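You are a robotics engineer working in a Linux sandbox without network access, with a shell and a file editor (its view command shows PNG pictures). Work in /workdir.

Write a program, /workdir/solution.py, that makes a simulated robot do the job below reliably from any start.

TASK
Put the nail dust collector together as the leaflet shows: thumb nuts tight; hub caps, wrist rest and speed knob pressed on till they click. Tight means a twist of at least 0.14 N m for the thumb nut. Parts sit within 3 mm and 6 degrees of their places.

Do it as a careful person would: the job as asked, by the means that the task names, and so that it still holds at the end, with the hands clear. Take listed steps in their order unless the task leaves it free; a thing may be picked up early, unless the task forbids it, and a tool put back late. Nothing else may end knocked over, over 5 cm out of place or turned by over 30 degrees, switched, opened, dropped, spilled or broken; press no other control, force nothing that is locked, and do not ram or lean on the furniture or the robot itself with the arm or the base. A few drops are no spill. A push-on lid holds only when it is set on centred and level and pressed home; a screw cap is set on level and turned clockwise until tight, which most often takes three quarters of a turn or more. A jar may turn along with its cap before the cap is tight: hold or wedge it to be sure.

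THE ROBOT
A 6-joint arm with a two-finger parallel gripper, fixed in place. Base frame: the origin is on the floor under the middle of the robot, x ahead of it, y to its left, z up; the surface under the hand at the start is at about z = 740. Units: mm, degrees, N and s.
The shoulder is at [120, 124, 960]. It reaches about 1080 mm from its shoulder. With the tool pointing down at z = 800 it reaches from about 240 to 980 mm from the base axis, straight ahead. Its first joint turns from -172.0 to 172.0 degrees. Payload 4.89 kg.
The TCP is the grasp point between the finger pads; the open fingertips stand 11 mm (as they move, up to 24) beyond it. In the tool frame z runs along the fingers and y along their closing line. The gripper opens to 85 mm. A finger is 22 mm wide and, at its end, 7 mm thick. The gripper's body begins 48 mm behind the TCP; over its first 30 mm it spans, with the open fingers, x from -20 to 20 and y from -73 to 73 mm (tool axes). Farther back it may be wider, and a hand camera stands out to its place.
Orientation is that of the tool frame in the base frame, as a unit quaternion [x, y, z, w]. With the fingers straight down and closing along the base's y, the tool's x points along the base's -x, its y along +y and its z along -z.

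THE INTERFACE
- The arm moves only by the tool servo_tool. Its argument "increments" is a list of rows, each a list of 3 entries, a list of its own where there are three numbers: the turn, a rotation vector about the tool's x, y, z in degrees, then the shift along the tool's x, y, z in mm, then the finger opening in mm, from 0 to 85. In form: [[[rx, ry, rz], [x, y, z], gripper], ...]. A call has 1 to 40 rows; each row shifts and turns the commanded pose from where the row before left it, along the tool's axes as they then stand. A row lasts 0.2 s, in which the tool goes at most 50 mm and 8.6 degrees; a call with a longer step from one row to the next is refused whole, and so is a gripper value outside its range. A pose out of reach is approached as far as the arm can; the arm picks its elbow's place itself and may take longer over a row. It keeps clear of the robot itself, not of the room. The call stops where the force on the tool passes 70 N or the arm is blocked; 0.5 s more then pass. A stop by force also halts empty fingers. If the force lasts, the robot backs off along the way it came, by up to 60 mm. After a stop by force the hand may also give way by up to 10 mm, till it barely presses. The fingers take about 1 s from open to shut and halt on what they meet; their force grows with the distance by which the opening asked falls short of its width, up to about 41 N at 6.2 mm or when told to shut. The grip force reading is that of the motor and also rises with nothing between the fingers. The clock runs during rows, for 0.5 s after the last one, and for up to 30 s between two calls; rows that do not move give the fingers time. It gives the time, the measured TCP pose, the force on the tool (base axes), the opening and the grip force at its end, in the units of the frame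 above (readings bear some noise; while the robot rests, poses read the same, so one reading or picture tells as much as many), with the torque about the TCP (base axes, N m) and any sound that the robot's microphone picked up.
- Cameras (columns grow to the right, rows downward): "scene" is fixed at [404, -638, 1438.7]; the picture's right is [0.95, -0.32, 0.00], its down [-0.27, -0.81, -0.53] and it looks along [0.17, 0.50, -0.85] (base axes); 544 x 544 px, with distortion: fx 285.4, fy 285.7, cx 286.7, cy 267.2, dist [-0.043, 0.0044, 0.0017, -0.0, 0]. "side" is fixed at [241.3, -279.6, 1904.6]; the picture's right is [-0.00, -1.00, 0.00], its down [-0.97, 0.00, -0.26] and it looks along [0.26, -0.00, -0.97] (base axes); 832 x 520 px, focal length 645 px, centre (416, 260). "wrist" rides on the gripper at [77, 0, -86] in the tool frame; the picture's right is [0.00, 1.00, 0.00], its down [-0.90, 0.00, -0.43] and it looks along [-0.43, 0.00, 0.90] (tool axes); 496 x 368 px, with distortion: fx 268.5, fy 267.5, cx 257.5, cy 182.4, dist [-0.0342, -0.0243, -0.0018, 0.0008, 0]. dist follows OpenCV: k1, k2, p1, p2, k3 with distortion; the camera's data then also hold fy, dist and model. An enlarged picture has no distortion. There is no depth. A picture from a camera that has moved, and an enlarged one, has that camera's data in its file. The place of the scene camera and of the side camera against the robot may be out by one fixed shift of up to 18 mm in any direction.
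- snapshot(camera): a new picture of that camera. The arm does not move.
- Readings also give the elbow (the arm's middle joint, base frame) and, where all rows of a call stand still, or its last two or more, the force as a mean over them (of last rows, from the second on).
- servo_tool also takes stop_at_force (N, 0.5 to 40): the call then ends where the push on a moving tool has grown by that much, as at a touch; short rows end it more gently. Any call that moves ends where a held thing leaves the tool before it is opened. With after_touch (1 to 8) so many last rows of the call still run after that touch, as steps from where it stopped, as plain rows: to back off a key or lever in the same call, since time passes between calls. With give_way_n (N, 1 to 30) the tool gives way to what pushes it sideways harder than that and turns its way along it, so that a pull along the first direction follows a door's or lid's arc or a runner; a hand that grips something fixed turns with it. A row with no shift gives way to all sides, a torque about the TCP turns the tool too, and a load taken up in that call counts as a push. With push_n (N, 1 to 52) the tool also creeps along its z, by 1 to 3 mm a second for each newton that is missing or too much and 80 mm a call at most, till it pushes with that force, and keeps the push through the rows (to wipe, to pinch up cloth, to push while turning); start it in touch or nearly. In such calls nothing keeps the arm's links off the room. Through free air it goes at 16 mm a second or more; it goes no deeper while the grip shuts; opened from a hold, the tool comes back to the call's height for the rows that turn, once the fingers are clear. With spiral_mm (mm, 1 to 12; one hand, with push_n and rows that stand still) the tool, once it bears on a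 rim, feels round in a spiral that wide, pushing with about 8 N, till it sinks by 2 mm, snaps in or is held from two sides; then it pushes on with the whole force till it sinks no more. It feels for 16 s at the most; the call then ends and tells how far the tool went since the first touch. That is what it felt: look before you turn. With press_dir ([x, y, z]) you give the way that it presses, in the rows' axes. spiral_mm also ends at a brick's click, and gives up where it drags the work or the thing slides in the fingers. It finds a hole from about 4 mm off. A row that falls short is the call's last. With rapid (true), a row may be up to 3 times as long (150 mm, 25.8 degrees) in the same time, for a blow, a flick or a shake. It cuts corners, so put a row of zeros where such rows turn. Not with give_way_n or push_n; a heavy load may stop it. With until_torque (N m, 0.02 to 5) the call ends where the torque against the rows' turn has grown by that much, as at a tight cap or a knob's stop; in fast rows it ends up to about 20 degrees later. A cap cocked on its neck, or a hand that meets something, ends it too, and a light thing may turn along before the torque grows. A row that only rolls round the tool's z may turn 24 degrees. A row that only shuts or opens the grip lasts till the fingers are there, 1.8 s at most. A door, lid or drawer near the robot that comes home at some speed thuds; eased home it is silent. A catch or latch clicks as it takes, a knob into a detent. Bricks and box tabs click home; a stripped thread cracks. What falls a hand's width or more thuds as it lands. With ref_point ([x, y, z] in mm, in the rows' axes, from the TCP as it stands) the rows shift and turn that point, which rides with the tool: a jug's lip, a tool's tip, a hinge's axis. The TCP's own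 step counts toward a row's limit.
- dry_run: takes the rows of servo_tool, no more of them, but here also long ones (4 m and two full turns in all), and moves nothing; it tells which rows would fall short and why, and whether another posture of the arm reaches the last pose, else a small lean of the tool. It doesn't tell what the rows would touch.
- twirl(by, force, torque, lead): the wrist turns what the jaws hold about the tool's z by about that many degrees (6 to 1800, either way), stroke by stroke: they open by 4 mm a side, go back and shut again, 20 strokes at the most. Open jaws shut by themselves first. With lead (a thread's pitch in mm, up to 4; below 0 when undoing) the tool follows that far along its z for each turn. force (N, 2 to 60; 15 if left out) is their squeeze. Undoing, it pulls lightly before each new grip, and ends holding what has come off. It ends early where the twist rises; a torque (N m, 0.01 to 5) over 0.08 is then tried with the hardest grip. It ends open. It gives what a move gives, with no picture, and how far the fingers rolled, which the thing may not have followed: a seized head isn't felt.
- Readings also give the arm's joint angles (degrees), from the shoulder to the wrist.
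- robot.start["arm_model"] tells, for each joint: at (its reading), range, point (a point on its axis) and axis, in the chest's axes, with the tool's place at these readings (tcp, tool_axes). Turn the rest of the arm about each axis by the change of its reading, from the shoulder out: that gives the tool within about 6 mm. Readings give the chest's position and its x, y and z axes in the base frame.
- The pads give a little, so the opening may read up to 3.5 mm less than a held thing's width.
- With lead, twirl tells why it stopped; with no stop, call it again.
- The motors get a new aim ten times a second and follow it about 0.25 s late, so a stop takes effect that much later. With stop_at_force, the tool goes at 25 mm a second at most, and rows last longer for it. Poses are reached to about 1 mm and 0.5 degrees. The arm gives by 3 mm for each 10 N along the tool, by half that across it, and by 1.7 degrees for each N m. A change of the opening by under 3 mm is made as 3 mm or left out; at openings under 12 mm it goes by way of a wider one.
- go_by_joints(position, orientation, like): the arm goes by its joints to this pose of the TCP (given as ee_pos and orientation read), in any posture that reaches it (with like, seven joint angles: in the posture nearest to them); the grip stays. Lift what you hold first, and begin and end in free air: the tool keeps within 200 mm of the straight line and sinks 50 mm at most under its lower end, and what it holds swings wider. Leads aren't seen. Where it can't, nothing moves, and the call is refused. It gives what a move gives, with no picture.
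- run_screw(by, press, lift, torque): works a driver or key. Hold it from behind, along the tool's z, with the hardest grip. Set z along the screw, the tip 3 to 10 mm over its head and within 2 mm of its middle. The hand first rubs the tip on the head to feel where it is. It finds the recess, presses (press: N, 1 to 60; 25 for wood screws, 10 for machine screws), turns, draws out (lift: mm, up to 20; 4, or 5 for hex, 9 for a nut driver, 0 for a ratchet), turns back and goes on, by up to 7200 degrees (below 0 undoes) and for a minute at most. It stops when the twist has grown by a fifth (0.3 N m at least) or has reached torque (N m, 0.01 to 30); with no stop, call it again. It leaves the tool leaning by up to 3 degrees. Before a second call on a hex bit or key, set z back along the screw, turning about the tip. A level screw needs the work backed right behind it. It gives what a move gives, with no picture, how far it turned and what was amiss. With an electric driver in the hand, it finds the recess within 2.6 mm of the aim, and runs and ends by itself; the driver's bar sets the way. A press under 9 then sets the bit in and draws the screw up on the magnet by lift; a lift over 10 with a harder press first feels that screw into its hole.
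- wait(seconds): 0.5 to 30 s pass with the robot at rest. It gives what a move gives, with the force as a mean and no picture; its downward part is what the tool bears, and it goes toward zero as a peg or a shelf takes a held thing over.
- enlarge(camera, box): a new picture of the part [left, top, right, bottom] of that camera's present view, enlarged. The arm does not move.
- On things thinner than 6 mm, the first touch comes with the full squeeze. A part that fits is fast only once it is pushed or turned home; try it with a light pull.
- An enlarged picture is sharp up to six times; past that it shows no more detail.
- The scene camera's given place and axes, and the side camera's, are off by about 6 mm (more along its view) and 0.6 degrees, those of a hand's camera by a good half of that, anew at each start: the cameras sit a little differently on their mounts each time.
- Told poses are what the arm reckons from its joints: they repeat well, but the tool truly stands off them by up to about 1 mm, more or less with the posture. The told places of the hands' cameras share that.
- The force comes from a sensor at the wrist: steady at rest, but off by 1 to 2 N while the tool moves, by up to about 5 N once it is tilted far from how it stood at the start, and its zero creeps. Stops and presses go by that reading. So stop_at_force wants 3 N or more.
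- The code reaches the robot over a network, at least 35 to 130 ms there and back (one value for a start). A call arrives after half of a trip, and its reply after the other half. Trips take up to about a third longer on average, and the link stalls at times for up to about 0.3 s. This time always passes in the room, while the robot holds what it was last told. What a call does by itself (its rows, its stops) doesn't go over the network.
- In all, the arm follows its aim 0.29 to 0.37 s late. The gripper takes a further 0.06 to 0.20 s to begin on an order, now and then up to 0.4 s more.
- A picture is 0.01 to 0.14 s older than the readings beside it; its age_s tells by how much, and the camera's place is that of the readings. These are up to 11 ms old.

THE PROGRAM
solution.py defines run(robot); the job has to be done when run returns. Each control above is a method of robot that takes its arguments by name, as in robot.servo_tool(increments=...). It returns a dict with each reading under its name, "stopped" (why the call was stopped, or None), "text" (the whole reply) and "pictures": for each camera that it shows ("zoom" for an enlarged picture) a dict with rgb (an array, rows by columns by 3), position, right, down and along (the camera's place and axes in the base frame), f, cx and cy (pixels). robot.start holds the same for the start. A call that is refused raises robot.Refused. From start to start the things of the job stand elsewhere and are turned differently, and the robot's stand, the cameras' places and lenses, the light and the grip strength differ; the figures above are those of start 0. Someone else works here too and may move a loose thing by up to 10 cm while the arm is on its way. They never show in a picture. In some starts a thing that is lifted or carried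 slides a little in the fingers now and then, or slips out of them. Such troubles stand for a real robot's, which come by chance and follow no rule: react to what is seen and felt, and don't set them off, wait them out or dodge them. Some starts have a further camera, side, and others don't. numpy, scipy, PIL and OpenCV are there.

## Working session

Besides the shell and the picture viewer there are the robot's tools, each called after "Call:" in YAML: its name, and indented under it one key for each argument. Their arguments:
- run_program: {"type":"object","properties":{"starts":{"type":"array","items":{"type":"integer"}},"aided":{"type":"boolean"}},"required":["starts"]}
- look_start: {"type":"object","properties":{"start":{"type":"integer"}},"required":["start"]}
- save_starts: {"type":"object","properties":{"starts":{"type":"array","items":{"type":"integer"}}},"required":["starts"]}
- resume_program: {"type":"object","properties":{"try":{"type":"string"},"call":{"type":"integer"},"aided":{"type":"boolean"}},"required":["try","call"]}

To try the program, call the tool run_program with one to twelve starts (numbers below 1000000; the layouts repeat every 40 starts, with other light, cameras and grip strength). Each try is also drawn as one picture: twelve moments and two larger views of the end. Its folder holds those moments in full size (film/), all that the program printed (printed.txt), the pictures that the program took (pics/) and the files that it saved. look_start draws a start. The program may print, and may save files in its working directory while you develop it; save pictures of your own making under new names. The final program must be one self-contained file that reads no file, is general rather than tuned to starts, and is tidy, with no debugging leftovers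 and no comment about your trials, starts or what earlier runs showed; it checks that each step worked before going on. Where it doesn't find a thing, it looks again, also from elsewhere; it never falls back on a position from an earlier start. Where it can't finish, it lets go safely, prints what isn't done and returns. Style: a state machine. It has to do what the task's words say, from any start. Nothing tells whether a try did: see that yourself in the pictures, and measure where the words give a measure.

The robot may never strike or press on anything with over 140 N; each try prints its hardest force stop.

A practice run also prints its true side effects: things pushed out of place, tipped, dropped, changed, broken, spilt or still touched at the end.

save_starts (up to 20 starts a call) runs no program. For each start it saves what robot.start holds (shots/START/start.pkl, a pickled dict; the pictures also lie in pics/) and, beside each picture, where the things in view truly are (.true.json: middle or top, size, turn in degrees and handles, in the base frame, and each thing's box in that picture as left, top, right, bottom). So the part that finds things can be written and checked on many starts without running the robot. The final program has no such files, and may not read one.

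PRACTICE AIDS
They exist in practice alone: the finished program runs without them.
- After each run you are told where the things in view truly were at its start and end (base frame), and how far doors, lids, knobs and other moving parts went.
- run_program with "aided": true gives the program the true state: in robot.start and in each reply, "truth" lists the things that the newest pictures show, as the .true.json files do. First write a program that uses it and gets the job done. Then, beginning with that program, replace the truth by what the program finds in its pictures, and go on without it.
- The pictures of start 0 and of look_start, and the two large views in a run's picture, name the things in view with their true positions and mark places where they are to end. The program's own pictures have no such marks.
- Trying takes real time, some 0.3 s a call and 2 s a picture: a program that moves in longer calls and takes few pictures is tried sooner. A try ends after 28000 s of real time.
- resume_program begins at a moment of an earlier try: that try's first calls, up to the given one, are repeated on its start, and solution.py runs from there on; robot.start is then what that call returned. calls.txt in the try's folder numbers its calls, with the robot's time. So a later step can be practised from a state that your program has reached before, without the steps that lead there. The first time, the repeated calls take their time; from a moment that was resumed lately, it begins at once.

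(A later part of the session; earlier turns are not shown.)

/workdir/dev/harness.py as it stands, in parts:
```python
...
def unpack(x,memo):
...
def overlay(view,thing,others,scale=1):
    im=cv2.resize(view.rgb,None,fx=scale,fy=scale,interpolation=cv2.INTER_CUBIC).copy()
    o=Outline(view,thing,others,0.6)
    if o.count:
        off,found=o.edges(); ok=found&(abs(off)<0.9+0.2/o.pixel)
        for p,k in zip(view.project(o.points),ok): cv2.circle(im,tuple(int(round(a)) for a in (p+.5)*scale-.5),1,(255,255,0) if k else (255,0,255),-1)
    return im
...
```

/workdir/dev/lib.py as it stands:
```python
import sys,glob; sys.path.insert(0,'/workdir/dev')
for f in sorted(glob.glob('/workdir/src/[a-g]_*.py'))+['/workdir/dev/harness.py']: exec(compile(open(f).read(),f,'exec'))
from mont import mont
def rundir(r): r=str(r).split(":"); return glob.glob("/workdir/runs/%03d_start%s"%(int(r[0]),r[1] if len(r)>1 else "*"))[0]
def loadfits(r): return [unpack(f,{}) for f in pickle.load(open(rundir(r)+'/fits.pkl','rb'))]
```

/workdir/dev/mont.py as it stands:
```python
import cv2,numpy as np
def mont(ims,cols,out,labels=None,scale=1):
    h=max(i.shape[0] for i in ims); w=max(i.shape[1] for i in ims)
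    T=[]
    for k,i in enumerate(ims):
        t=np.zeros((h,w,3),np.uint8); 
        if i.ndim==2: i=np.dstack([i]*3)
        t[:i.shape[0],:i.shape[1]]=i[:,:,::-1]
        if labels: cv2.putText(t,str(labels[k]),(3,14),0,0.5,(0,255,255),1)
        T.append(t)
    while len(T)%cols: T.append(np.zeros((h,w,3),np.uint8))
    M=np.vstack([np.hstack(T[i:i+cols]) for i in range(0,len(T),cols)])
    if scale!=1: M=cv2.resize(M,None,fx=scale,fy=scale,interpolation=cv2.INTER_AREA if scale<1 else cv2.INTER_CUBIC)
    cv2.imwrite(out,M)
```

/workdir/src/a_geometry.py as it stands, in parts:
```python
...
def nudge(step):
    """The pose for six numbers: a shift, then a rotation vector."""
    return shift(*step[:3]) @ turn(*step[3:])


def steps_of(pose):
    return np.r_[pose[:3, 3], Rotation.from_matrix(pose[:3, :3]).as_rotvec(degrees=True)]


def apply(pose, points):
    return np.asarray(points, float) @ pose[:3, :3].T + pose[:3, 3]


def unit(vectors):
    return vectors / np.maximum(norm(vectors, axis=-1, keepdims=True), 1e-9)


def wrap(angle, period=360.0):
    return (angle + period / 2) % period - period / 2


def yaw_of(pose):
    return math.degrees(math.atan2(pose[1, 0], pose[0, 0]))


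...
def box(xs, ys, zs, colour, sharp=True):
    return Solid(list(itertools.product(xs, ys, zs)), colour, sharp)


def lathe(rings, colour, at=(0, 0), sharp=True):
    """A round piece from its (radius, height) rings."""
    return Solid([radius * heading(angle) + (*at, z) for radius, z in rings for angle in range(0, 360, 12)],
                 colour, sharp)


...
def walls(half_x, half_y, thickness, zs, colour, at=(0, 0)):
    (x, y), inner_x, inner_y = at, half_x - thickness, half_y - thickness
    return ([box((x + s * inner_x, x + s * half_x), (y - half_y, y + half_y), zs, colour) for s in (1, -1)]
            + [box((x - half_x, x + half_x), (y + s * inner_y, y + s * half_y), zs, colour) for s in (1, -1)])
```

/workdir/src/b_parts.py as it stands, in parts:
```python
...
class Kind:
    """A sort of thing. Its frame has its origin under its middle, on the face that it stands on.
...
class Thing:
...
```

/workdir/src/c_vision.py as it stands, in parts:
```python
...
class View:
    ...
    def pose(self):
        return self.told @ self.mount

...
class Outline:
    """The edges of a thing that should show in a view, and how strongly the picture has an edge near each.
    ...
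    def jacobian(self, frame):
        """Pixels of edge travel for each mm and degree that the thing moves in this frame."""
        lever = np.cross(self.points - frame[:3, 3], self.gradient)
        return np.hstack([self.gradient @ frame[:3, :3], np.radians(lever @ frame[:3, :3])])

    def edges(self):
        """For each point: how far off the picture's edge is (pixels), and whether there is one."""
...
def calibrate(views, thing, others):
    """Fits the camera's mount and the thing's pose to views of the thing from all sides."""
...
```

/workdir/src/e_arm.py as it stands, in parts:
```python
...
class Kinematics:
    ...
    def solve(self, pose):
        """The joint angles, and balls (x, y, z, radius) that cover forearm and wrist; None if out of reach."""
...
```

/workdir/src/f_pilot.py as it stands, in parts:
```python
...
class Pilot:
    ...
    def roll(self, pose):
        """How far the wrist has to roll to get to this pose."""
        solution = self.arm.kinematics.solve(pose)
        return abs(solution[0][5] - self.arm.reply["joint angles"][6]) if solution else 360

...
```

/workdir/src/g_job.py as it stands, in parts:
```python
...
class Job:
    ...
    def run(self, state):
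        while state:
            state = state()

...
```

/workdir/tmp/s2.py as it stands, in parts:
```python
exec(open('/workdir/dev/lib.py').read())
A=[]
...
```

Call:
run_program:
  starts: [0,10,13,14,15,22,23,25,29,30,35,38]
  aided: true

```text
start 0: the program ran to its end; ended at 41 s after 25 calls; force stops 0; side effects: none; picture: runs/013_start0/film.png
truly, at the start (base frame, mm): dust collector base middle [654.0, -260.0, 794.0], turned -90.0 degrees; fan motor middle [598.0, -469.0, 766.0], turned -139.0 degrees; fan rotor middle [754.0, -467.0, 749.0], turned -81.0 degrees; fan motor middle [440.0, -167.0, 766.0], turned -150.0 degrees; fan rotor middle [496.0, -560.0, 749.0], turned -51.0 degrees; fan duct middle [790.0, 94.0, 781.0], turned -120.0 degrees; pleated filter middle [607.0, -25.0, 751.0], turned -94.0 degrees; grille middle [784.0, -652.0, 748.0], turned -45.0 degrees; hub cap middle [736.0, -53.0, 746.0], turned 155.0 degrees; hub cap middle [507.0, -143.0, 746.0], turned -61.0 degrees; thumb nut middle [805.0, -332.0, 746.0], turned 128.0 degrees; thumb nut middle [827.0, -499.0, 746.0], turned -60.0 degrees; thumb nut middle [790.0, -284.0, 746.0], turned 4.0 degrees; thumb nut middle [774.0, -210.0, 746.0], turned 175.0 degrees; wrist rest middle [478.0, -11.0, 767.0], turned 66.0 degrees; speed knob middle [517.0, -338.0, 748.0], turned -137.0 degrees
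truly, at the end (base frame, mm): dust collector base middle [654.0, -260.0, 794.0], turned -90.0 degrees; fan motor middle [598.0, -469.0, 766.0], turned -139.0 degrees; fan rotor middle [754.0, -467.0, 749.0], turned -81.0 degrees; fan motor middle [440.0, -167.0, 766.0], turned -150.0 degrees; fan rotor middle [496.0, -560.0, 749.0], turned -51.0 degrees; fan duct middle [790.0, 94.0, 781.0], turned -120.0 degrees; pleated filter middle [607.0, -25.0, 751.0], turned -94.0 degrees; grille middle [784.0, -652.0, 748.0], turned -45.0 degrees; hub cap middle [736.0, -53.0, 746.0], turned 155.0 degrees; hub cap middle [507.0, -143.0, 746.0], turned -61.0 degrees; thumb nut middle [805.0, -332.0, 746.0], turned 128.0 degrees; thumb nut middle [827.0, -499.0, 746.0], turned -60.0 degrees; thumb nut middle [790.0, -284.0, 746.0], turned 4.0 degrees; thumb nut middle [774.0, -210.0, 746.0], turned 175.0 degrees; wrist rest middle [478.0, -11.0, 767.0], turned 66.0 degrees; speed knob middle [517.0, -338.0, 748.0], turned -137.0 degrees
END #25 choose left 15

start 10: the program ran to its end; ended at 42 s after 23 calls; force stops 0; side effects: none; picture: runs/013_start10/film.png
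truly, at the start (base frame, mm): dust collector base middle [673.0, -466.0, 794.0], turned -86.0 degrees; fan motor middle [835.0, -404.0, 766.0], turned -97.0 degrees; fan rotor middle [454.0, -526.0, 749.0], turned 93.0 degrees; fan motor middle [465.0, -367.0, 766.0], turned 127.0 degrees; fan rotor middle [488.0, -635.0, 749.0], turned 84.0 degrees; fan duct middle [791.0, -90.0, 781.0], turned 8.0 degrees; pleated filter middle [609.0, -136.0, 751.0], turned -94.0 degrees; grille middle [691.0, -788.0, 748.0], turned -77.0 degrees; hub cap middle [569.0, -652.0, 746.0], turned 144.0 degrees; hub cap middle [515.0, -808.0, 746.0], turned 76.0 degrees; thumb nut middle [786.0, -196.0, 746.0], turned 147.0 degrees; thumb nut middle [549.0, -339.0, 746.0], turned -99.0 degrees; thumb nut middle [685.0, -270.0, 746.0], turned -59.0 degrees; thumb nut middle [795.0, -750.0, 746.0], turned -82.0 degrees; wrist rest middle [478.0, -214.0, 767.0], turned -78.0 degrees; speed knob middle [452.0, -732.0, 748.0], turned 102.0 degrees
truly, at the end (base frame, mm): dust collector base middle [673.0, -466.0, 794.0], turned -86.0 degrees; fan motor middle [835.0, -404.0, 766.0], turned -97.0 degrees; fan rotor middle [454.0, -526.0, 749.0], turned 93.0 degrees; fan motor middle [465.0, -367.0, 766.0], turned 127.0 degrees; fan rotor middle [488.0, -635.0, 749.0], turned 84.0 degrees; fan duct middle [791.0, -90.0, 781.0], turned 8.0 degrees; pleated filter middle [609.0, -136.0, 751.0], turned -94.0 degrees; grille middle [691.0, -788.0, 748.0], turned -77.0 degrees; hub cap middle [569.0, -652.0, 746.0], turned 144.0 degrees; hub cap middle [515.0, -808.0, 746.0], turned 76.0 degrees; thumb nut middle [786.0, -196.0, 746.0], turned 147.0 degrees; thumb nut middle [549.0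, -339.0, 746.0], turned -99.0 degrees; thumb nut middle [685.0, -270.0, 746.0], turned -59.0 degrees; thumb nut middle [795.0, -750.0, 746.0], turned -82.0 degrees; wrist rest middle [478.0, -214.0, 767.0], turned -78.0 degrees; speed knob middle [452.0, -732.0, 748.0], turned 102.0 degrees
END #23 choose left 15

start 13: the program ran to its end; ended at 39 s after 23 calls; force stops 0; side effects: none; picture: runs/013_start13/film.png
truly, at the start (base frame, mm): dust collector base middle [762.0, -295.0, 794.0], turned -81.0 degrees; fan motor middle [609.0, -136.0, 766.0], turned 121.0 degrees; fan rotor middle [557.0, -605.0, 749.0], turned -92.0 degrees; fan motor middle [726.0, -477.0, 766.0], turned -81.0 degrees; fan rotor middle [684.0, -684.0, 749.0], turned 7.0 degrees; fan duct middle [869.0, 57.0, 781.0], turned -134.0 degrees; pleated filter middle [702.0, -45.0, 751.0], turned -90.0 degrees; grille middle [855.0, -595.0, 748.0], turned -70.0 degrees; hub cap middle [583.0, -375.0, 746.0], turned -5.0 degrees; hub cap middle [734.0, -554.0, 746.0], turned 59.0 degrees; thumb nut middle [863.0, -87.0, 746.0], turned 175.0 degrees; thumb nut middle [593.0, -291.0, 746.0], turned 86.0 degrees; thumb nut middle [933.0, -427.0, 746.0], turned 172.0 degrees; thumb nut middle [946.0, -162.0, 746.0], turned 121.0 degrees; wrist rest middle [567.0, 5.0, 767.0], turned 49.0 degrees; speed knob middle [556.0, -436.0, 748.0], turned -49.0 degrees
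truly, at the end (base frame, mm): dust collector base middle [762.0, -295.0, 794.0], turned -81.0 degrees; fan motor middle [609.0, -136.0, 766.0], turned 121.0 degrees; fan rotor middle [557.0, -605.0, 749.0], turned -92.0 degrees; fan motor middle [726.0, -477.0, 766.0], turned -81.0 degrees; fan rotor middle [684.0, -684.0, 749.0], turned 7.0 degrees; fan duct middle [869.0, 57.0, 781.0], turned -134.0 degrees; pleated filter middle [702.0, -45.0, 751.0], turned -90.0 degrees; grille middle [855.0, -595.0, 748.0], turned -70.0 degrees; hub cap middle [583.0, -375.0, 746.0], turned -5.0 degrees; hub cap middle [734.0, -554.0, 746.0], turned 59.0 degrees; thumb nut middle [863.0, -87.0, 746.0], turned 175.0 degrees; thumb nut middle [593.0, -291.0, 746.0], turned 86.0 degrees; thumb nut middle [933.0, -427.0, 746.0], turned 172.0 degrees; thumb nut middle [946.0, -162.0, 746.0], turned 121.0 degrees; wrist rest middle [567.0, 5.0, 767.0], turned 49.0 degrees; speed knob middle [556.0, -436.0, 748.0], turned -49.0 degrees
END #23 choose left 15

start 14: the program ran to its end; ended at 41 s after 25 calls; force stops 0; side effects: none; picture: runs/013_start14/film.png
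truly, at the start (base frame, mm): dust collector base middle [626.0, -367.0, 794.0], turned -96.0 degrees; fan motor middle [478.0, -451.0, 766.0], turned -7.0 degrees; fan rotor middle [456.0, -674.0, 749.0], turned 111.0 degrees; fan motor middle [402.0, -305.0, 766.0], turned 14.0 degrees; fan rotor middle [573.0, -668.0, 749.0], turned -100.0 degrees; fan duct middle [705.0, -87.0, 781.0], turned -85.0 degrees; pleated filter middle [531.0, -97.0, 751.0], turned -88.0 degrees; grille middle [768.0, -746.0, 748.0], turned 168.0 degrees; hub cap middle [570.0, -545.0, 746.0], turned -59.0 degrees; hub cap middle [388.0, -456.0, 746.0], turned 64.0 degrees; thumb nut middle [760.0, -276.0, 746.0], turned 131.0 degrees; thumb nut middle [472.0, -554.0, 746.0], turned -150.0 degrees; thumb nut middle [668.0, -536.0, 746.0], turned 18.0 degrees; wrist rest middle [430.0, -30.0, 767.0], turned 84.0 degrees; speed knob middle [408.0, -393.0, 748.0], turned -78.0 degrees
truly, at the end (base frame, mm): dust collector base middle [626.0, -367.0, 794.0], turned -96.0 degrees; fan motor middle [478.0, -451.0, 766.0], turned -7.0 degrees; fan rotor middle [456.0, -674.0, 749.0], turned 111.0 degrees; fan motor middle [402.0, -305.0, 766.0], turned 14.0 degrees; fan rotor middle [573.0, -668.0, 749.0], turned -100.0 degrees; fan duct middle [705.0, -87.0, 781.0], turned -85.0 degrees; pleated filter middle [531.0, -97.0, 751.0], turned -88.0 degrees; grille middle [768.0, -746.0, 748.0], turned 168.0 degrees; hub cap middle [570.0, -545.0, 746.0], turned -59.0 degrees; hub cap middle [388.0, -456.0, 746.0], turned 64.0 degrees; thumb nut middle [799.0, -144.0, 746.0], turned 82.0 degrees; thumb nut middle [760.0, -276.0, 746.0], turned 131.0 degrees; thumb nut middle [472.0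, -554.0, 746.0], turned -150.0 degrees; thumb nut middle [668.0, -536.0, 746.0], turned 18.0 degrees; wrist rest middle [430.0, -30.0, 767.0], turned 84.0 degrees; speed knob middle [408.0, -393.0, 748.0], turned -78.0 degrees
END #25 choose left 15

start 15: the program ran to its end; ended at 45 s after 25 calls; force stops 0; side effects: none; picture: runs/013_start15/film.png
truly, at the start (base frame, mm): dust collector base middle [670.0, -323.0, 794.0], turned -180.0 degrees; fan motor middle [563.0, -178.0, 766.0], turned -43.0 degrees; fan rotor middle [621.0, -511.0, 749.0], turned -88.0 degrees; fan motor middle [528.0, -460.0, 766.0], turned -27.0 degrees; fan rotor middle [475.0, -621.0, 749.0], turned 94.0 degrees; fan duct middle [718.0, -44.0, 781.0], turned -93.0 degrees; pleated filter middle [602.0, -45.0, 751.0], turned -90.0 degrees; grille middle [749.0, -570.0, 748.0], turned -97.0 degrees; hub cap middle [459.0, -440.0, 746.0], turned 164.0 degrees; hub cap middle [481.0, -305.0, 746.0], turned 28.0 degrees; thumb nut middle [836.0, -73.0, 746.0], turned 0.0 degrees; thumb nut middle [827.0, -365.0, 746.0], turned -171.0 degrees; thumb nut middle [827.0, -123.0, 746.0], turned 151.0 degrees; thumb nut middle [482.0, -251.0, 746.0], turned 82.0 degrees; wrist rest middle [496.0, -22.0, 767.0], turned -102.0 degrees; speed knob middle [471.0, -544.0, 748.0], turned 148.0 degrees
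truly, at the end (base frame, mm): dust collector base middle [670.0, -323.0, 794.0], turned -180.0 degrees; fan motor middle [563.0, -178.0, 766.0], turned -43.0 degrees; fan rotor middle [621.0, -511.0, 749.0], turned -88.0 degrees; fan motor middle [528.0, -460.0, 766.0], turned -27.0 degrees; fan rotor middle [475.0, -621.0, 749.0], turned 94.0 degrees; fan duct middle [718.0, -44.0, 781.0], turned -93.0 degrees; pleated filter middle [602.0, -45.0, 751.0], turned -90.0 degrees; grille middle [749.0, -570.0, 748.0], turned -97.0 degrees; hub cap middle [459.0, -440.0, 746.0], turned 164.0 degrees; hub cap middle [481.0, -305.0, 746.0], turned 28.0 degrees; thumb nut middle [836.0, -73.0, 746.0], turned 0.0 degrees; thumb nut middle [827.0, -365.0, 746.0], turned -171.0 degrees; thumb nut middle [827.0, -123.0, 746.0], turned 151.0 degrees; thumb nut middle [482.0, -251.0, 746.0], turned 82.0 degrees; wrist rest middle [496.0, -22.0, 767.0], turned -102.0 degrees; speed knob middle [471.0, -544.0, 748.0], turned 148.0 degrees
END #25 choose left 15

start 22: the program ran to its end; ended at 40 s after 25 calls; force stops 0; side effects: none; picture: runs/013_start22/film.png
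truly, at the start (base frame, mm): dust collector base middle [604.0, -407.0, 794.0], turned -89.0 degrees; fan motor middle [412.0, -463.0, 766.0], turned 93.0 degrees; fan rotor middle [569.0, -621.0, 749.0], turned -76.0 degrees; fan motor middle [424.0, -582.0, 766.0], turned 46.0 degrees; fan rotor middle [438.0, -753.0, 749.0], turned -34.0 degrees; fan duct middle [703.0, -111.0, 781.0], turned -92.0 degrees; pleated filter middle [549.0, -136.0, 751.0], turned -88.0 degrees; grille middle [687.0, -700.0, 748.0], turned -90.0 degrees; hub cap middle [586.0, -747.0, 746.0], turned -103.0 degrees; hub cap middle [389.0, -199.0, 746.0], turned 157.0 degrees; thumb nut middle [744.0, -521.0, 746.0], turned 105.0 degrees; thumb nut middle [781.0, -703.0, 746.0], turned 70.0 degrees; thumb nut middle [784.0, -568.0, 746.0], turned -166.0 degrees; thumb nut middle [424.0, -639.0, 746.0], turned 145.0 degrees; wrist rest middle [455.0, -61.0, 767.0], turned 87.0 degrees; speed knob middle [425.0, -345.0, 748.0], turned -67.0 degrees
truly, at the end (base frame, mm): dust collector base middle [604.0, -407.0, 794.0], turned -89.0 degrees; fan motor middle [412.0, -463.0, 766.0], turned 93.0 degrees; fan rotor middle [569.0, -621.0, 749.0], turned -76.0 degrees; fan motor middle [424.0, -582.0, 766.0], turned 46.0 degrees; fan rotor middle [438.0, -753.0, 749.0], turned -34.0 degrees; fan duct middle [703.0, -111.0, 781.0], turned -92.0 degrees; pleated filter middle [549.0, -136.0, 751.0], turned -88.0 degrees; grille middle [687.0, -700.0, 748.0], turned -90.0 degrees; hub cap middle [586.0, -747.0, 746.0], turned -103.0 degrees; hub cap middle [389.0, -199.0, 746.0], turned 157.0 degrees; thumb nut middle [744.0, -521.0, 746.0], turned 105.0 degrees; thumb nut middle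 [781.0, -703.0, 746.0], turned 70.0 degrees; thumb nut middle [784.0, -568.0, 746.0], turned -166.0 degrees; thumb nut middle [424.0, -639.0, 746.0], turned 145.0 degrees; wrist rest middle [455.0, -61.0, 767.0], turned 87.0 degrees; speed knob middle [425.0, -345.0, 748.0], turned -67.0 degrees
END #25 choose left 15

start 23: the program ran to its end; ended at 40 s after 23 calls; force stops 0; side effects: none; picture: runs/013_start23/film.png
truly, at the start (base frame, mm): dust collector base middle [737.0, -351.0, 794.0], turned -84.0 degrees; fan motor middle [560.0, -280.0, 766.0], turned 83.0 degrees; fan rotor middle [745.0, -543.0, 749.0], turned -102.0 degrees; fan motor middle [564.0, -405.0, 766.0], turned -95.0 degrees; fan rotor middle [621.0, -717.0, 749.0], turned -135.0 degrees; fan duct middle [887.0, -34.0, 781.0], turned 35.0 degrees; pleated filter middle [673.0, -70.0, 751.0], turned -71.0 degrees; grille middle [848.0, -716.0, 748.0], turned 154.0 degrees; hub cap middle [558.0, -509.0, 746.0], turned 177.0 degrees; hub cap middle [669.0, -539.0, 746.0], turned 128.0 degrees; thumb nut middle [865.0, -576.0, 746.0], turned 140.0 degrees; thumb nut middle [871.0, -331.0, 746.0], turned 166.0 degrees; thumb nut middle [623.0, -547.0, 746.0], turned -1.0 degrees; thumb nut middle [497.0, -571.0, 746.0], turned 132.0 degrees; wrist rest middle [560.0, -66.0, 767.0], turned -89.0 degrees; speed knob middle [567.0, -349.0, 748.0], turned 152.0 degrees
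truly, at the end (base frame, mm): dust collector base middle [737.0, -351.0, 794.0], turned -84.0 degrees; fan motor middle [560.0, -280.0, 766.0], turned 83.0 degrees; fan rotor middle [745.0, -543.0, 749.0], turned -102.0 degrees; fan motor middle [564.0, -405.0, 766.0], turned -95.0 degrees; fan rotor middle [621.0, -717.0, 749.0], turned -135.0 degrees; fan duct middle [887.0, -34.0, 781.0], turned 35.0 degrees; pleated filter middle [673.0, -70.0, 751.0], turned -71.0 degrees; grille middle [848.0, -716.0, 748.0], turned 154.0 degrees; hub cap middle [558.0, -509.0, 746.0], turned 177.0 degrees; hub cap middle [669.0, -539.0, 746.0], turned 128.0 degrees; thumb nut middle [865.0, -576.0, 746.0], turned 140.0 degrees; thumb nut middle [871.0, -331.0, 746.0], turned 166.0 degrees; thumb nut middle [623.0, -547.0, 746.0], turned -1.0 degrees; thumb nut middle [497.0, -571.0, 746.0], turned 132.0 degrees; wrist rest middle [560.0, -66.0, 767.0], turned -89.0 degrees; speed knob middle [567.0, -349.0, 748.0], turned 152.0 degrees
END #23 choose left 15

start 25: the program ran to its end; ended at 42 s after 23 calls; force stops 0; side effects: none; picture: runs/013_start25/film.png
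truly, at the start (base frame, mm): dust collector base middle [762.0, -277.0, 794.0], turned -85.0 degrees; fan motor middle [605.0, -73.0, 766.0], turned -16.0 degrees; fan rotor middle [722.0, -464.0, 749.0], turned -85.0 degrees; fan motor middle [587.0, -298.0, 766.0], turned -31.0 degrees; fan rotor middle [581.0, -576.0, 749.0], turned 5.0 degrees; fan duct middle [869.0, -42.0, 781.0], turned 6.0 degrees; pleated filter middle [692.0, 16.0, 751.0], turned -91.0 degrees; grille middle [846.0, -550.0, 748.0], turned -90.0 degrees; hub cap middle [596.0, -503.0, 746.0], turned 125.0 degrees; hub cap middle [607.0, -461.0, 746.0], turned -150.0 degrees; thumb nut middle [881.0, 79.0, 746.0], turned -172.0 degrees; thumb nut middle [810.0, 107.0, 746.0], turned -79.0 degrees; thumb nut middle [930.0, -313.0, 746.0], turned 151.0 degrees; thumb nut middle [750.0, -649.0, 746.0], turned 114.0 degrees; wrist rest middle [575.0, 53.0, 767.0], turned 73.0 degrees; speed knob middle [575.0, -406.0, 748.0], turned 151.0 degrees
truly, at the end (base frame, mm): dust collector base middle [762.0, -277.0, 794.0], turned -85.0 degrees; fan motor middle [605.0, -73.0, 766.0], turned -16.0 degrees; fan rotor middle [722.0, -464.0, 749.0], turned -85.0 degrees; fan motor middle [587.0, -298.0, 766.0], turned -31.0 degrees; fan rotor middle [581.0, -576.0, 749.0], turned 5.0 degrees; fan duct middle [869.0, -42.0, 781.0], turned 6.0 degrees; pleated filter middle [692.0, 16.0, 751.0], turned -91.0 degrees; grille middle [846.0, -550.0, 748.0], turned -90.0 degrees; hub cap middle [596.0, -503.0, 746.0], turned 125.0 degrees; hub cap middle [607.0, -461.0, 746.0], turned -150.0 degrees; thumb nut middle [881.0, 79.0, 746.0], turned -172.0 degrees; thumb nut middle [810.0, 107.0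, 746.0], turned -79.0 degrees; thumb nut middle [930.0, -313.0, 746.0], turned 151.0 degrees; thumb nut middle [750.0, -649.0, 746.0], turned 114.0 degrees; wrist rest middle [575.0, 53.0, 767.0], turned 73.0 degrees; speed knob middle [575.0, -406.0, 748.0], turned 151.0 degrees
END #23 choose left 15

start 29: the program ran to its end; ended at 43 s after 23 calls; force stops 0; side effects: none; picture: runs/013_start29/film.png
truly, at the start (base frame, mm): dust collector base middle [672.0, -475.0, 794.0], turned -93.0 degrees; fan motor middle [527.0, -413.0, 766.0], turned -13.0 degrees; fan rotor middle [652.0, -671.0, 749.0], turned -94.0 degrees; fan motor middle [480.0, -594.0, 766.0], turned 103.0 degrees; fan rotor middle [602.0, -794.0, 749.0], turned -153.0 degrees; fan duct middle [798.0, -229.0, 781.0], turned -79.0 degrees; pleated filter middle [649.0, -212.0, 751.0], turned -102.0 degrees; grille middle [773.0, -771.0, 748.0], turned -88.0 degrees; hub cap middle [570.0, -705.0, 746.0], turned 52.0 degrees; hub cap middle [507.0, -543.0, 746.0], turned 28.0 degrees; thumb nut middle [839.0, -522.0, 746.0], turned -143.0 degrees; thumb nut middle [813.0, -381.0, 746.0], turned 31.0 degrees; thumb nut middle [506.0, -649.0, 746.0], turned 170.0 degrees; thumb nut middle [891.0, -624.0, 746.0], turned -150.0 degrees; wrist rest middle [521.0, -196.0, 767.0], turned -107.0 degrees; speed knob middle [533.0, -335.0, 748.0], turned -71.0 degrees
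truly, at the end (base frame, mm): dust collector base middle [672.0, -475.0, 794.0], turned -93.0 degrees; fan motor middle [527.0, -413.0, 766.0], turned -13.0 degrees; fan rotor middle [652.0, -671.0, 749.0], turned -94.0 degrees; fan motor middle [480.0, -594.0, 766.0], turned 103.0 degrees; fan rotor middle [602.0, -794.0, 749.0], turned -153.0 degrees; fan duct middle [798.0, -229.0, 781.0], turned -79.0 degrees; pleated filter middle [649.0, -212.0, 751.0], turned -102.0 degrees; grille middle [773.0, -771.0, 748.0], turned -88.0 degrees; hub cap middle [570.0, -705.0, 746.0], turned 52.0 degrees; hub cap middle [507.0, -543.0, 746.0], turned 28.0 degrees; thumb nut middle [839.0, -522.0, 746.0], turned -143.0 degrees; thumb nut middle [813.0, -381.0, 746.0], turned 31.0 degrees; thumb nut middle [506.0, -649.0, 746.0], turned 170.0 degrees; thumb nut middle [891.0, -624.0, 746.0], turned -150.0 degrees; wrist rest middle [521.0, -196.0, 767.0], turned -107.0 degrees; speed knob middle [533.0, -335.0, 748.0], turned -71.0 degrees
END #23 choose left 15

start 30: the program ran to its end; ended at 43 s after 25 calls; force stops 0; side effects: none; picture: runs/013_start30/film.png
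truly, at the start (base frame, mm): dust collector base middle [682.0, -263.0, 794.0], turned -178.0 degrees; fan motor middle [447.0, -393.0, 766.0], turned 101.0 degrees; fan rotor middle [549.0, -511.0, 749.0], turned -29.0 degrees; fan motor middle [657.0, -485.0, 766.0], turned -79.0 degrees; fan rotor middle [627.0, -730.0, 749.0], turned 44.0 degrees; fan duct middle [736.0, -26.0, 781.0], turned -97.0 degrees; pleated filter middle [602.0, -45.0, 751.0], turned -90.0 degrees; grille middle [862.0, -647.0, 748.0], turned -158.0 degrees; hub cap middle [495.0, -230.0, 746.0], turned 57.0 degrees; hub cap middle [822.0, -423.0, 746.0], turned 85.0 degrees; thumb nut middle [843.0, -217.0, 746.0], turned 136.0 degrees; thumb nut middle [840.0, -268.0, 746.0], turned -165.0 degrees; thumb nut middle [827.0, -508.0, 746.0], turned 3.0 degrees; thumb nut middle [774.0, -489.0, 746.0], turned -150.0 degrees; wrist rest middle [482.0, -24.0, 767.0], turned -118.0 degrees; speed knob middle [760.0, -389.0, 748.0], turned -38.0 degrees
truly, at the end (base frame, mm): dust collector base middle [682.0, -263.0, 794.0], turned -178.0 degrees; fan motor middle [447.0, -393.0, 766.0], turned 101.0 degrees; fan rotor middle [549.0, -511.0, 749.0], turned -29.0 degrees; fan motor middle [657.0, -485.0, 766.0], turned -79.0 degrees; fan rotor middle [627.0, -730.0, 749.0], turned 44.0 degrees; fan duct middle [736.0, -26.0, 781.0], turned -97.0 degrees; pleated filter middle [602.0, -45.0, 751.0], turned -90.0 degrees; grille middle [862.0, -647.0, 748.0], turned -158.0 degrees; hub cap middle [495.0, -230.0, 746.0], turned 57.0 degrees; hub cap middle [822.0, -423.0, 746.0], turned 85.0 degrees; thumb nut middle [843.0, -217.0, 746.0], turned 136.0 degrees; thumb nut middle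 [840.0, -268.0, 746.0], turned -165.0 degrees; thumb nut middle [827.0, -508.0, 746.0], turned 3.0 degrees; thumb nut middle [774.0, -489.0, 746.0], turned -150.0 degrees; wrist rest middle [482.0, -24.0, 767.0], turned -118.0 degrees; speed knob middle [760.0, -389.0, 748.0], turned -38.0 degrees
END #25 choose left 15

start 35: the program ran to its end; ended at 41 s after 25 calls; force stops 0; side effects: none; picture: runs/013_start35/film.png
truly, at the start (base frame, mm): dust collector base middle [594.0, -438.0, 794.0], turned 90.0 degrees; fan motor middle [380.0, -272.0, 766.0], turned 10.0 degrees; fan rotor middle [557.0, -647.0, 749.0], turned -101.0 degrees; fan motor middle [400.0, -491.0, 766.0], turned 87.0 degrees; fan rotor middle [498.0, -806.0, 749.0], turned 8.0 degrees; fan duct middle [727.0, -150.0, 781.0], turned -110.0 degrees; pleated filter middle [561.0, -114.0, 751.0], turned -98.0 degrees; grille middle [687.0, -746.0, 748.0], turned -89.0 degrees; hub cap middle [384.0, -546.0, 746.0], turned -29.0 degrees; hub cap middle [418.0, -649.0, 746.0], turned -6.0 degrees; thumb nut middle [457.0, -242.0, 746.0], turned 102.0 degrees; thumb nut middle [748.0, -575.0, 746.0], turned 137.0 degrees; thumb nut middle [535.0, -255.0, 746.0], turned 22.0 degrees; thumb nut middle [764.0, -365.0, 746.0], turned 14.0 degrees; wrist rest middle [430.0, -105.0, 767.0], turned 94.0 degrees; speed knob middle [748.0, -474.0, 748.0], turned -32.0 degrees
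truly, at the end (base frame, mm): dust collector base middle [594.0, -438.0, 794.0], turned 90.0 degrees; fan motor middle [380.0, -272.0, 766.0], turned 10.0 degrees; fan rotor middle [557.0, -647.0, 749.0], turned -101.0 degrees; fan motor middle [400.0, -491.0, 766.0], turned 87.0 degrees; fan rotor middle [498.0, -806.0, 749.0], turned 8.0 degrees; fan duct middle [727.0, -150.0, 781.0], turned -110.0 degrees; pleated filter middle [561.0, -114.0, 751.0], turned -98.0 degrees; grille middle [687.0, -746.0, 748.0], turned -89.0 degrees; hub cap middle [384.0, -546.0, 746.0], turned -29.0 degrees; hub cap middle [418.0, -649.0, 746.0], turned -6.0 degrees; thumb nut middle [457.0, -242.0, 746.0], turned 102.0 degrees; thumb nut middle [748.0, -575.0, 746.0], turned 137.0 degrees; thumb nut middle [535.0, -255.0, 746.0], turned 22.0 degrees; thumb nut middle [764.0, -365.0, 746.0], turned 14.0 degrees; wrist rest middle [430.0, -105.0, 767.0], turned 94.0 degrees; speed knob middle [748.0, -474.0, 748.0], turned -32.0 degrees
END #25 choose left 15

start 38: the program ran to its end; ended at 42 s after 25 calls; force stops 0; side effects: none; picture: runs/013_start38/film.png
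truly, at the start (base frame, mm): dust collector base middle [605.0, -471.0, 794.0], turned -92.0 degrees; fan motor middle [736.0, -447.0, 766.0], turned -27.0 degrees; fan rotor middle [451.0, -545.0, 749.0], turned 165.0 degrees; fan motor middle [398.0, -434.0, 766.0], turned 98.0 degrees; fan rotor middle [517.0, -766.0, 749.0], turned 154.0 degrees; fan duct middle [723.0, -209.0, 781.0], turned 76.0 degrees; pleated filter middle [551.0, -158.0, 751.0], turned -92.0 degrees; grille middle [680.0, -816.0, 748.0], turned 110.0 degrees; hub cap middle [472.0, -465.0, 746.0], turned 125.0 degrees; hub cap middle [408.0, -664.0, 746.0], turned 100.0 degrees; thumb nut middle [794.0, -617.0, 746.0], turned 81.0 degrees; thumb nut middle [824.0, -723.0, 746.0], turned 149.0 degrees; thumb nut middle [789.0, -367.0, 746.0], turned 2.0 degrees; thumb nut middle [729.0, -508.0, 746.0], turned -69.0 degrees; wrist rest middle [430.0, -184.0, 767.0], turned -112.0 degrees; speed knob middle [464.0, -302.0, 748.0], turned -122.0 degrees
truly, at the end (base frame, mm): dust collector base middle [605.0, -471.0, 794.0], turned -92.0 degrees; fan motor middle [736.0, -447.0, 766.0], turned -27.0 degrees; fan rotor middle [451.0, -545.0, 749.0], turned 165.0 degrees; fan motor middle [398.0, -434.0, 766.0], turned 98.0 degrees; fan rotor middle [517.0, -766.0, 749.0], turned 154.0 degrees; fan duct middle [723.0, -209.0, 781.0], turned 76.0 degrees; pleated filter middle [551.0, -158.0, 751.0], turned -92.0 degrees; grille middle [680.0, -816.0, 748.0], turned 110.0 degrees; hub cap middle [472.0, -465.0, 746.0], turned 125.0 degrees; hub cap middle [408.0, -664.0, 746.0], turned 100.0 degrees; thumb nut middle [794.0, -617.0, 746.0], turned 81.0 degrees; thumb nut middle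 [824.0, -723.0, 746.0], turned 149.0 degrees; thumb nut middle [789.0, -367.0, 746.0], turned 2.0 degrees; thumb nut middle [729.0, -508.0, 746.0], turned -69.0 degrees; wrist rest middle [430.0, -184.0, 767.0], turned -112.0 degrees; speed knob middle [464.0, -302.0, 748.0], turned -122.0 degrees
END #25 choose left 15
```

```bash
cd /workdir && cat > dev/dims.py <<'E'
exec(open('/workdir/dev/lib.py').read())
np.set_printoptions(suppress=True,linewidth=200)
class Out2(Outline):
    """keeps which vertices each point lies between"""
    def __init__(s,view,thing,others,reach):
        Outline.__init__(s,view,thing,others,reach)
        if s.count:
            from scipy.spatial import cKDTree
            i=cKDTree(s._all).query(s.points)[1]; s.ia,s.ib,s.t,s.sid=[np.concatenate(c)[i] for c in zip(*s._idx)]
    def _silhouettes(self, thing):
        eye, found = self.view.pose[:3, 3], [(np.zeros((0, 3)),) * 3 + (np.zeros(0, object),)]; self._idx=[]; o=0
        for k,solid in enumerate(thing.kind.solids):
            o+=len(solid.points)
            corners = apply(thing.pose, solid.points); local = apply(inv(self.view.pose), corners)
            if not solid.sharp or local[:, 2].min() < 5: continue
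            pixels = (local[:, :2] / local[:, 2:] * self.view.focus).astype(np.float32)
            start = cv2.convexHull(pixels, returnPoints=False)[:, 0]; end = np.roll(start, -1)
            lengths = norm(pixels[end] - pixels[start], axis=1); run = np.r_[0, np.cumsum(lengths)]
            at = np.linspace(0, run[-1], int(np.clip(run[-1] / 5, 10, 500)), endpoint=False) + 0.01
            side = np.searchsorted(run, at) - 1; chord = corners[end[side]] - corners[start[side]]; t=(at - run[side]) / lengths[side]
            points = corners[start[side]] + chord * t[:, None]
            outward = unit(np.cross(chord, points - eye)); outward *= np.sign(((points - corners.mean(0)) * outward).sum(1))[:, None]
            found.append((points, unit(chord), outward, np.full(len(points), solid.colour, object)))
            b=o-len(solid.points); self._idx.append((start[side]+b,end[side]+b,t,np.full(len(t),k)))
        r=[np.concatenate(column) for column in zip(*found)]; self._all=r[0]; return r
def bundle(groups,make,par,free,reaches=(1.5,1,.8,.6),pri=1.0,mount=False,bias=True):
    """groups: dict(views,pose,others,spread6)"""
    par=dict(par); p0=dict(par); n=len(free)+1; B=0
    for reach in reaches:
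        solids=make(par); kind=Kind('x',solids,360); V0=np.vstack([s.points for s in solids])
        dV=[(np.vstack([s.points for s in make(dict(par,**{k:par[k]+.01}))])-V0)/.01 for k in free]
        data=[]
        for g in groups:
            th=Thing(kind,g['pose']); Js=[];R=[];W=[]
            for v in g['views']:
                o=Out2(v,th,g['others'],reach)
                if not o.count: continue
                off,ok=o.edges(); gl=o.gradient@th.pose[:3,:3]
                Jd=np.column_stack([((d[o.ia]*(1-o.t[:,None])+d[o.ib]*o.t[:,None])*gl).sum(1) for d in dV]+[np.ones(o.count)*bias])
                Jl=np.hstack([o.jacobian(th.pose),-o.jacobian(v.pose)])
                Js.append(np.hstack([Jd,Jl])); R.append(off-B); W.append(ok/np.hypot(.35,.08/o.pixel)**2*min(1,100/o.count))
                v.last=o
            if Js: data.append((g,np.vstack(Js),np.concatenate(R),np.concatenate(W)))
        x=np.zeros(n); xs=[np.zeros(12) for _ in data]
        for it in range(4):
            H=np.diag([1/pri**2]*(n-1)+[4.]); b=np.array([(p0[k]-par[k])/pri**2 for k in free]+[-4*B]); back=[]; res=[]
            for (g,J,r,w),xl in zip(data,xs):
                e=r-J@np.r_[x,xl]; ww=w/(1+(e/max(.7,reach*(1-it/4)))**2)**2; res.append(e[w>0]); A=(J.T*ww)@J; c=(J.T*ww)@r
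                P=np.diag(1/np.maximum(np.r_[g['spread'],[4,4,4,.6,.6,.6] if mount else [0]*6],1e-4)**2); Ai=inv(A[n:,n:]+P)
                H+=A[:n,:n]-A[:n,n:]@Ai@A[n:,:n]; b+=c[:n]-A[:n,n:]@Ai@c[n:]; back.append((Ai,A[n:,:n],c[n:]))
            x=np.linalg.solve(H,b); xs=[Ai@(c-A@x) for Ai,A,c in back]
        for k,d in zip(free,x): par[k]+=d
        B+=x[-1]
        for (g,*_),xl in zip(data,xs):
            g['pose']=g['pose']@nudge(xl[:6])
            if mount:
                for v in g['views']: v.mount=v.mount@nudge(xl[6:])
    res=np.concatenate(res); sd=np.sqrt(np.diag(inv(H)))
    print('median|res| %.2f px, in 1px %.2f, bias %.2f px'%(np.median(abs(res)),(abs(res)<1).mean(),B),' '.join('%s=%.2f(%.2f)'%(k,par[k],s) for k,s in zip(free,sd)))
    return par,Kind('x',make(par),360)
E
cat > tmp/b1.py <<'E'
exec(open('/workdir/dev/dims.py').read())
G=[]
for d in sorted(glob.glob('runs/01[13]_*')):
    f=unpack(pickle.load(open(d+'/fits.pkl','rb'))[0],{})
    m,b,q=calibrate(f['views'],f['result'],f['others']); t=[x for x in f['truth'] if 'base' in x['name']][0]
    print(d,len(f['views']),steps_of(m).round(2),(b.place-[*t['centre'][:2],740]).round(1),round(wrap(yaw_of(b.pose)-t['yaw']),2),round(q,2))
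    G.append(dict(views=f['views'],pose=b.pose,others=f['others'],spread=[5,5,0,0,0,2],truth=t))
def make(p):
    S=[box((-p['hx'],p['hx']),(-80,p['hy']),(p['z0'],p['pz']),'white'),box((-p['chx'],p['chx']),(p['cy0'],p['cy1']),(p['cz0'],p['cz']),'white'),
       lathe([(p['kr'],p['cz']),(p['kr'],p['kh']-1),(p['kr']-1,p['kh'])],'steel',(p['p3'],p['py']))]
    S+=[lathe([(p['pr'],p['cz']),(p['pr'],p['ph']-1),(p['pr']-1,p['ph'])],'steel',(p[k],p['py'])) for k in('p1','p2')]
    S+=[lathe([(p['sr'],12),(p['sr'],p['sz']-1),(p['sr']-1,p['sz'])],'steel',(a*p['sx'],p['sy']+b*p['sd'])) for a in(1,-1) for b in(1,-1)]
    S+=[box((x-12,x+12),(y-2,y+2),(12,22),'white',False) for x in(-60,60) for y in(-26,80)]
    for a in(1,-1): S+=walls(p['fo'],p['fo'],p['ft'],(p['pz'],p['fz']),'black',(a*p['fx'],p['fy']))
    return S
P=dict(hx=122,hy=87,z0=4,pz=12,chx=122,cy0=-87,cy1=-36,cz0=4,cz=34,kr=3,kh=45,p3=88,py=-61,pr=5,ph=46,p1=-75,p2=25,sr=2.5,sz=108,sx=109,sy=27,sd=32,fo=21.3,ft=2.8,fz=20,fx=46,fy=27)
P,K=bundle(G,make,P,[k for k in P if k not in('chx','hy','cy0')],mount=True,reaches=(2,1.5,1,1))
for g in G: print(steps_of(g['views'][0].mount).round(2),(g['pose'][:3,3]-[*g['truth']['centre'][:2],740]).round(1),round(wrap(yaw_of(g['pose'])-g['truth']['yaw']),2))
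mont([overlay(v,Thing(K,g['pose']),g['others'],2) for g in G[4:6] for v in g['views'][1:4:2]],2,'tmp/a.png')
E
time python3 tmp/b1.py
```

```text
runs/011_start12 6 [ 1.61 -1.64  7.79 -0.26  0.05 -0.05] [0.1 0.6 0.2] 0.21 0.96
runs/011_start19 6 [ 1.32 -4.42 -3.15 -0.06  0.22  0.14] [0.6 1.6 0. ] 0.22 0.95
runs/011_start32 6 [ 0.62 -2.19 -0.84 -0.02  0.17  0.31] [ 0.1 -0.   0.1] 0.08 0.97
runs/011_start33 6 [-0.12  1.1  -3.87 -0.44 -0.13 -0.26] [-1.   0.5 -0.5] 0.39 0.95
runs/013_start0 6 [ 1.2   0.21 -0.62  0.16  0.15 -0.31] [0.5 1.4 0.4] 0.17 0.95
runs/013_start10 5 [-1.29 -2.25  0.13  0.02 -0.45 -0.1 ] [-0.3 -0.6  0.1] -0.28 0.95
runs/013_start13 5 [-3.22  0.73 -3.91  0.05 -0.07 -0.05] [1.3 0.1 0.3] 0.26 0.97
runs/013_start14 6 [-3.49 -0.13  2.96 -0.1   0.1  -0.32] [-0.2 -0.3 -0.1] 0.24 0.95
runs/013_start15 6 [ 0.71  1.28  3.18  0.26 -0.4  -0.17] [-0.4  0.3 -0.6] 0.09 0.94
runs/013_start22 6 [-0.63  1.75  1.31  0.15 -0.04 -0.11] [-0.3 -0.  -0.1] 0.04 0.96
runs/013_start23 5 [ 1.58  0.36  0.89  0.16 -0.    0.2 ] [-0.2  0.5 -0. ] -0.51 0.95
runs/013_start25 5 [-0.4  -1.98  1.04  0.24  0.12  0.32] [ 0.2 -0.5  0.2] 0.05 0.96
runs/013_start29 5 [-1.88  2.05  2.97 -0.23  0.14  0.06] [ 1.  -0.5  0.6] -0.0 0.97
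runs/013_start30 6 [ 2.47  1.49 10.17 -0.52  0.35  0.2 ] [1.  1.6 0.1] 0.05 0.93
runs/013_start35 6 [-0.78  2.92  9.46  0.1   0.14  0.06] [-0.9 -1.3 -0.5] 0.42 0.97
runs/013_start38 6 [ 1.04 -0.12  4.47  0.14  0.26 -0.12] [-0.1  0.2 -0.3] 0.51 0.95
median|res| 0.20 px, in 1px 0.95, bias -0.34 px hx=121.85(0.02) z0=3.73(0.28) pz=12.33(0.04) cy1=-35.17(0.07) cz0=4.68(0.11) cz=33.83(0.05) kr=3.03(0.04) kh=45.47(0.16) p3=87.98(0.05) py=-60.91(0.03) pr=5.02(0.03) ph=46.14(0.10) p1=-74.88(0.05) p2=25.03(0.04) sr=2.56(0.02) sz=107.52(0.08) sx=108.76(0.03) sy=27.01(0.02) sd=31.97(0.01) fo=21.34(0.02) ft=3.07(0.05) fz=20.25(0.05) fx=45.93(0.02) fy=27.12(0.02)
[ 1.75 -1.56  7.27 -0.24  0.03 -0.07] [0.1 0.5 0.2] 0.21
[ 1.3  -4.77 -3.65 -0.11  0.23 -0.01] [0.6 1.6 0. ] 0.37
[ 1.06 -2.16 -1.27 -0.02  0.09  0.43] [ 0.  -0.   0.1] -0.06
[ 0.12  0.87 -4.36 -0.47 -0.15 -0.48] [-1.   0.5 -0.5] 0.61
[ 1.75 -0.15 -1.1   0.09  0.06 -0.26] [0.4 1.3 0.4] 0.08
[-0.49 -2.33 -0.43  0.02 -0.59 -0.  ] [-0.3 -0.7  0.1] -0.44
[-3.26  0.95 -4.4   0.09 -0.06 -0.07] [1.2 0.1 0.3] 0.28
[-3.91 -0.33  2.48 -0.13  0.18 -0.52] [-0.3 -0.3 -0.1] 0.46
[ 0.91  1.44  2.78  0.29 -0.44 -0.08] [-0.4  0.4 -0.6] -0.0
[-0.75  1.86  0.87  0.17 -0.01 -0.23] [-0.4 -0.1 -0.1] 0.16
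[ 1.71 -0.11  0.33  0.09 -0.02  0.19] [-0.3  0.4 -0. ] -0.5
[-0.21 -2.3   0.63  0.19  0.08  0.33] [ 0.1 -0.5  0.2] 0.03
[-1.06  2.38  2.49 -0.17 -0.03  0.35] [ 0.9 -0.4  0.6] -0.33
[ 2.61  1.63  9.83 -0.49  0.33  0.11] [0.9 1.6 0.1] 0.13
[-0.73  3.07  9.03  0.13  0.12  0.17] [-0.9 -1.4 -0.5] 0.31
[ 0.9  -0.31  3.95  0.11  0.3  -0.24] [-0.2  0.2 -0.3] 0.63
real	0m14.711s
user	0m15.195s
sys	0m0.232s
```

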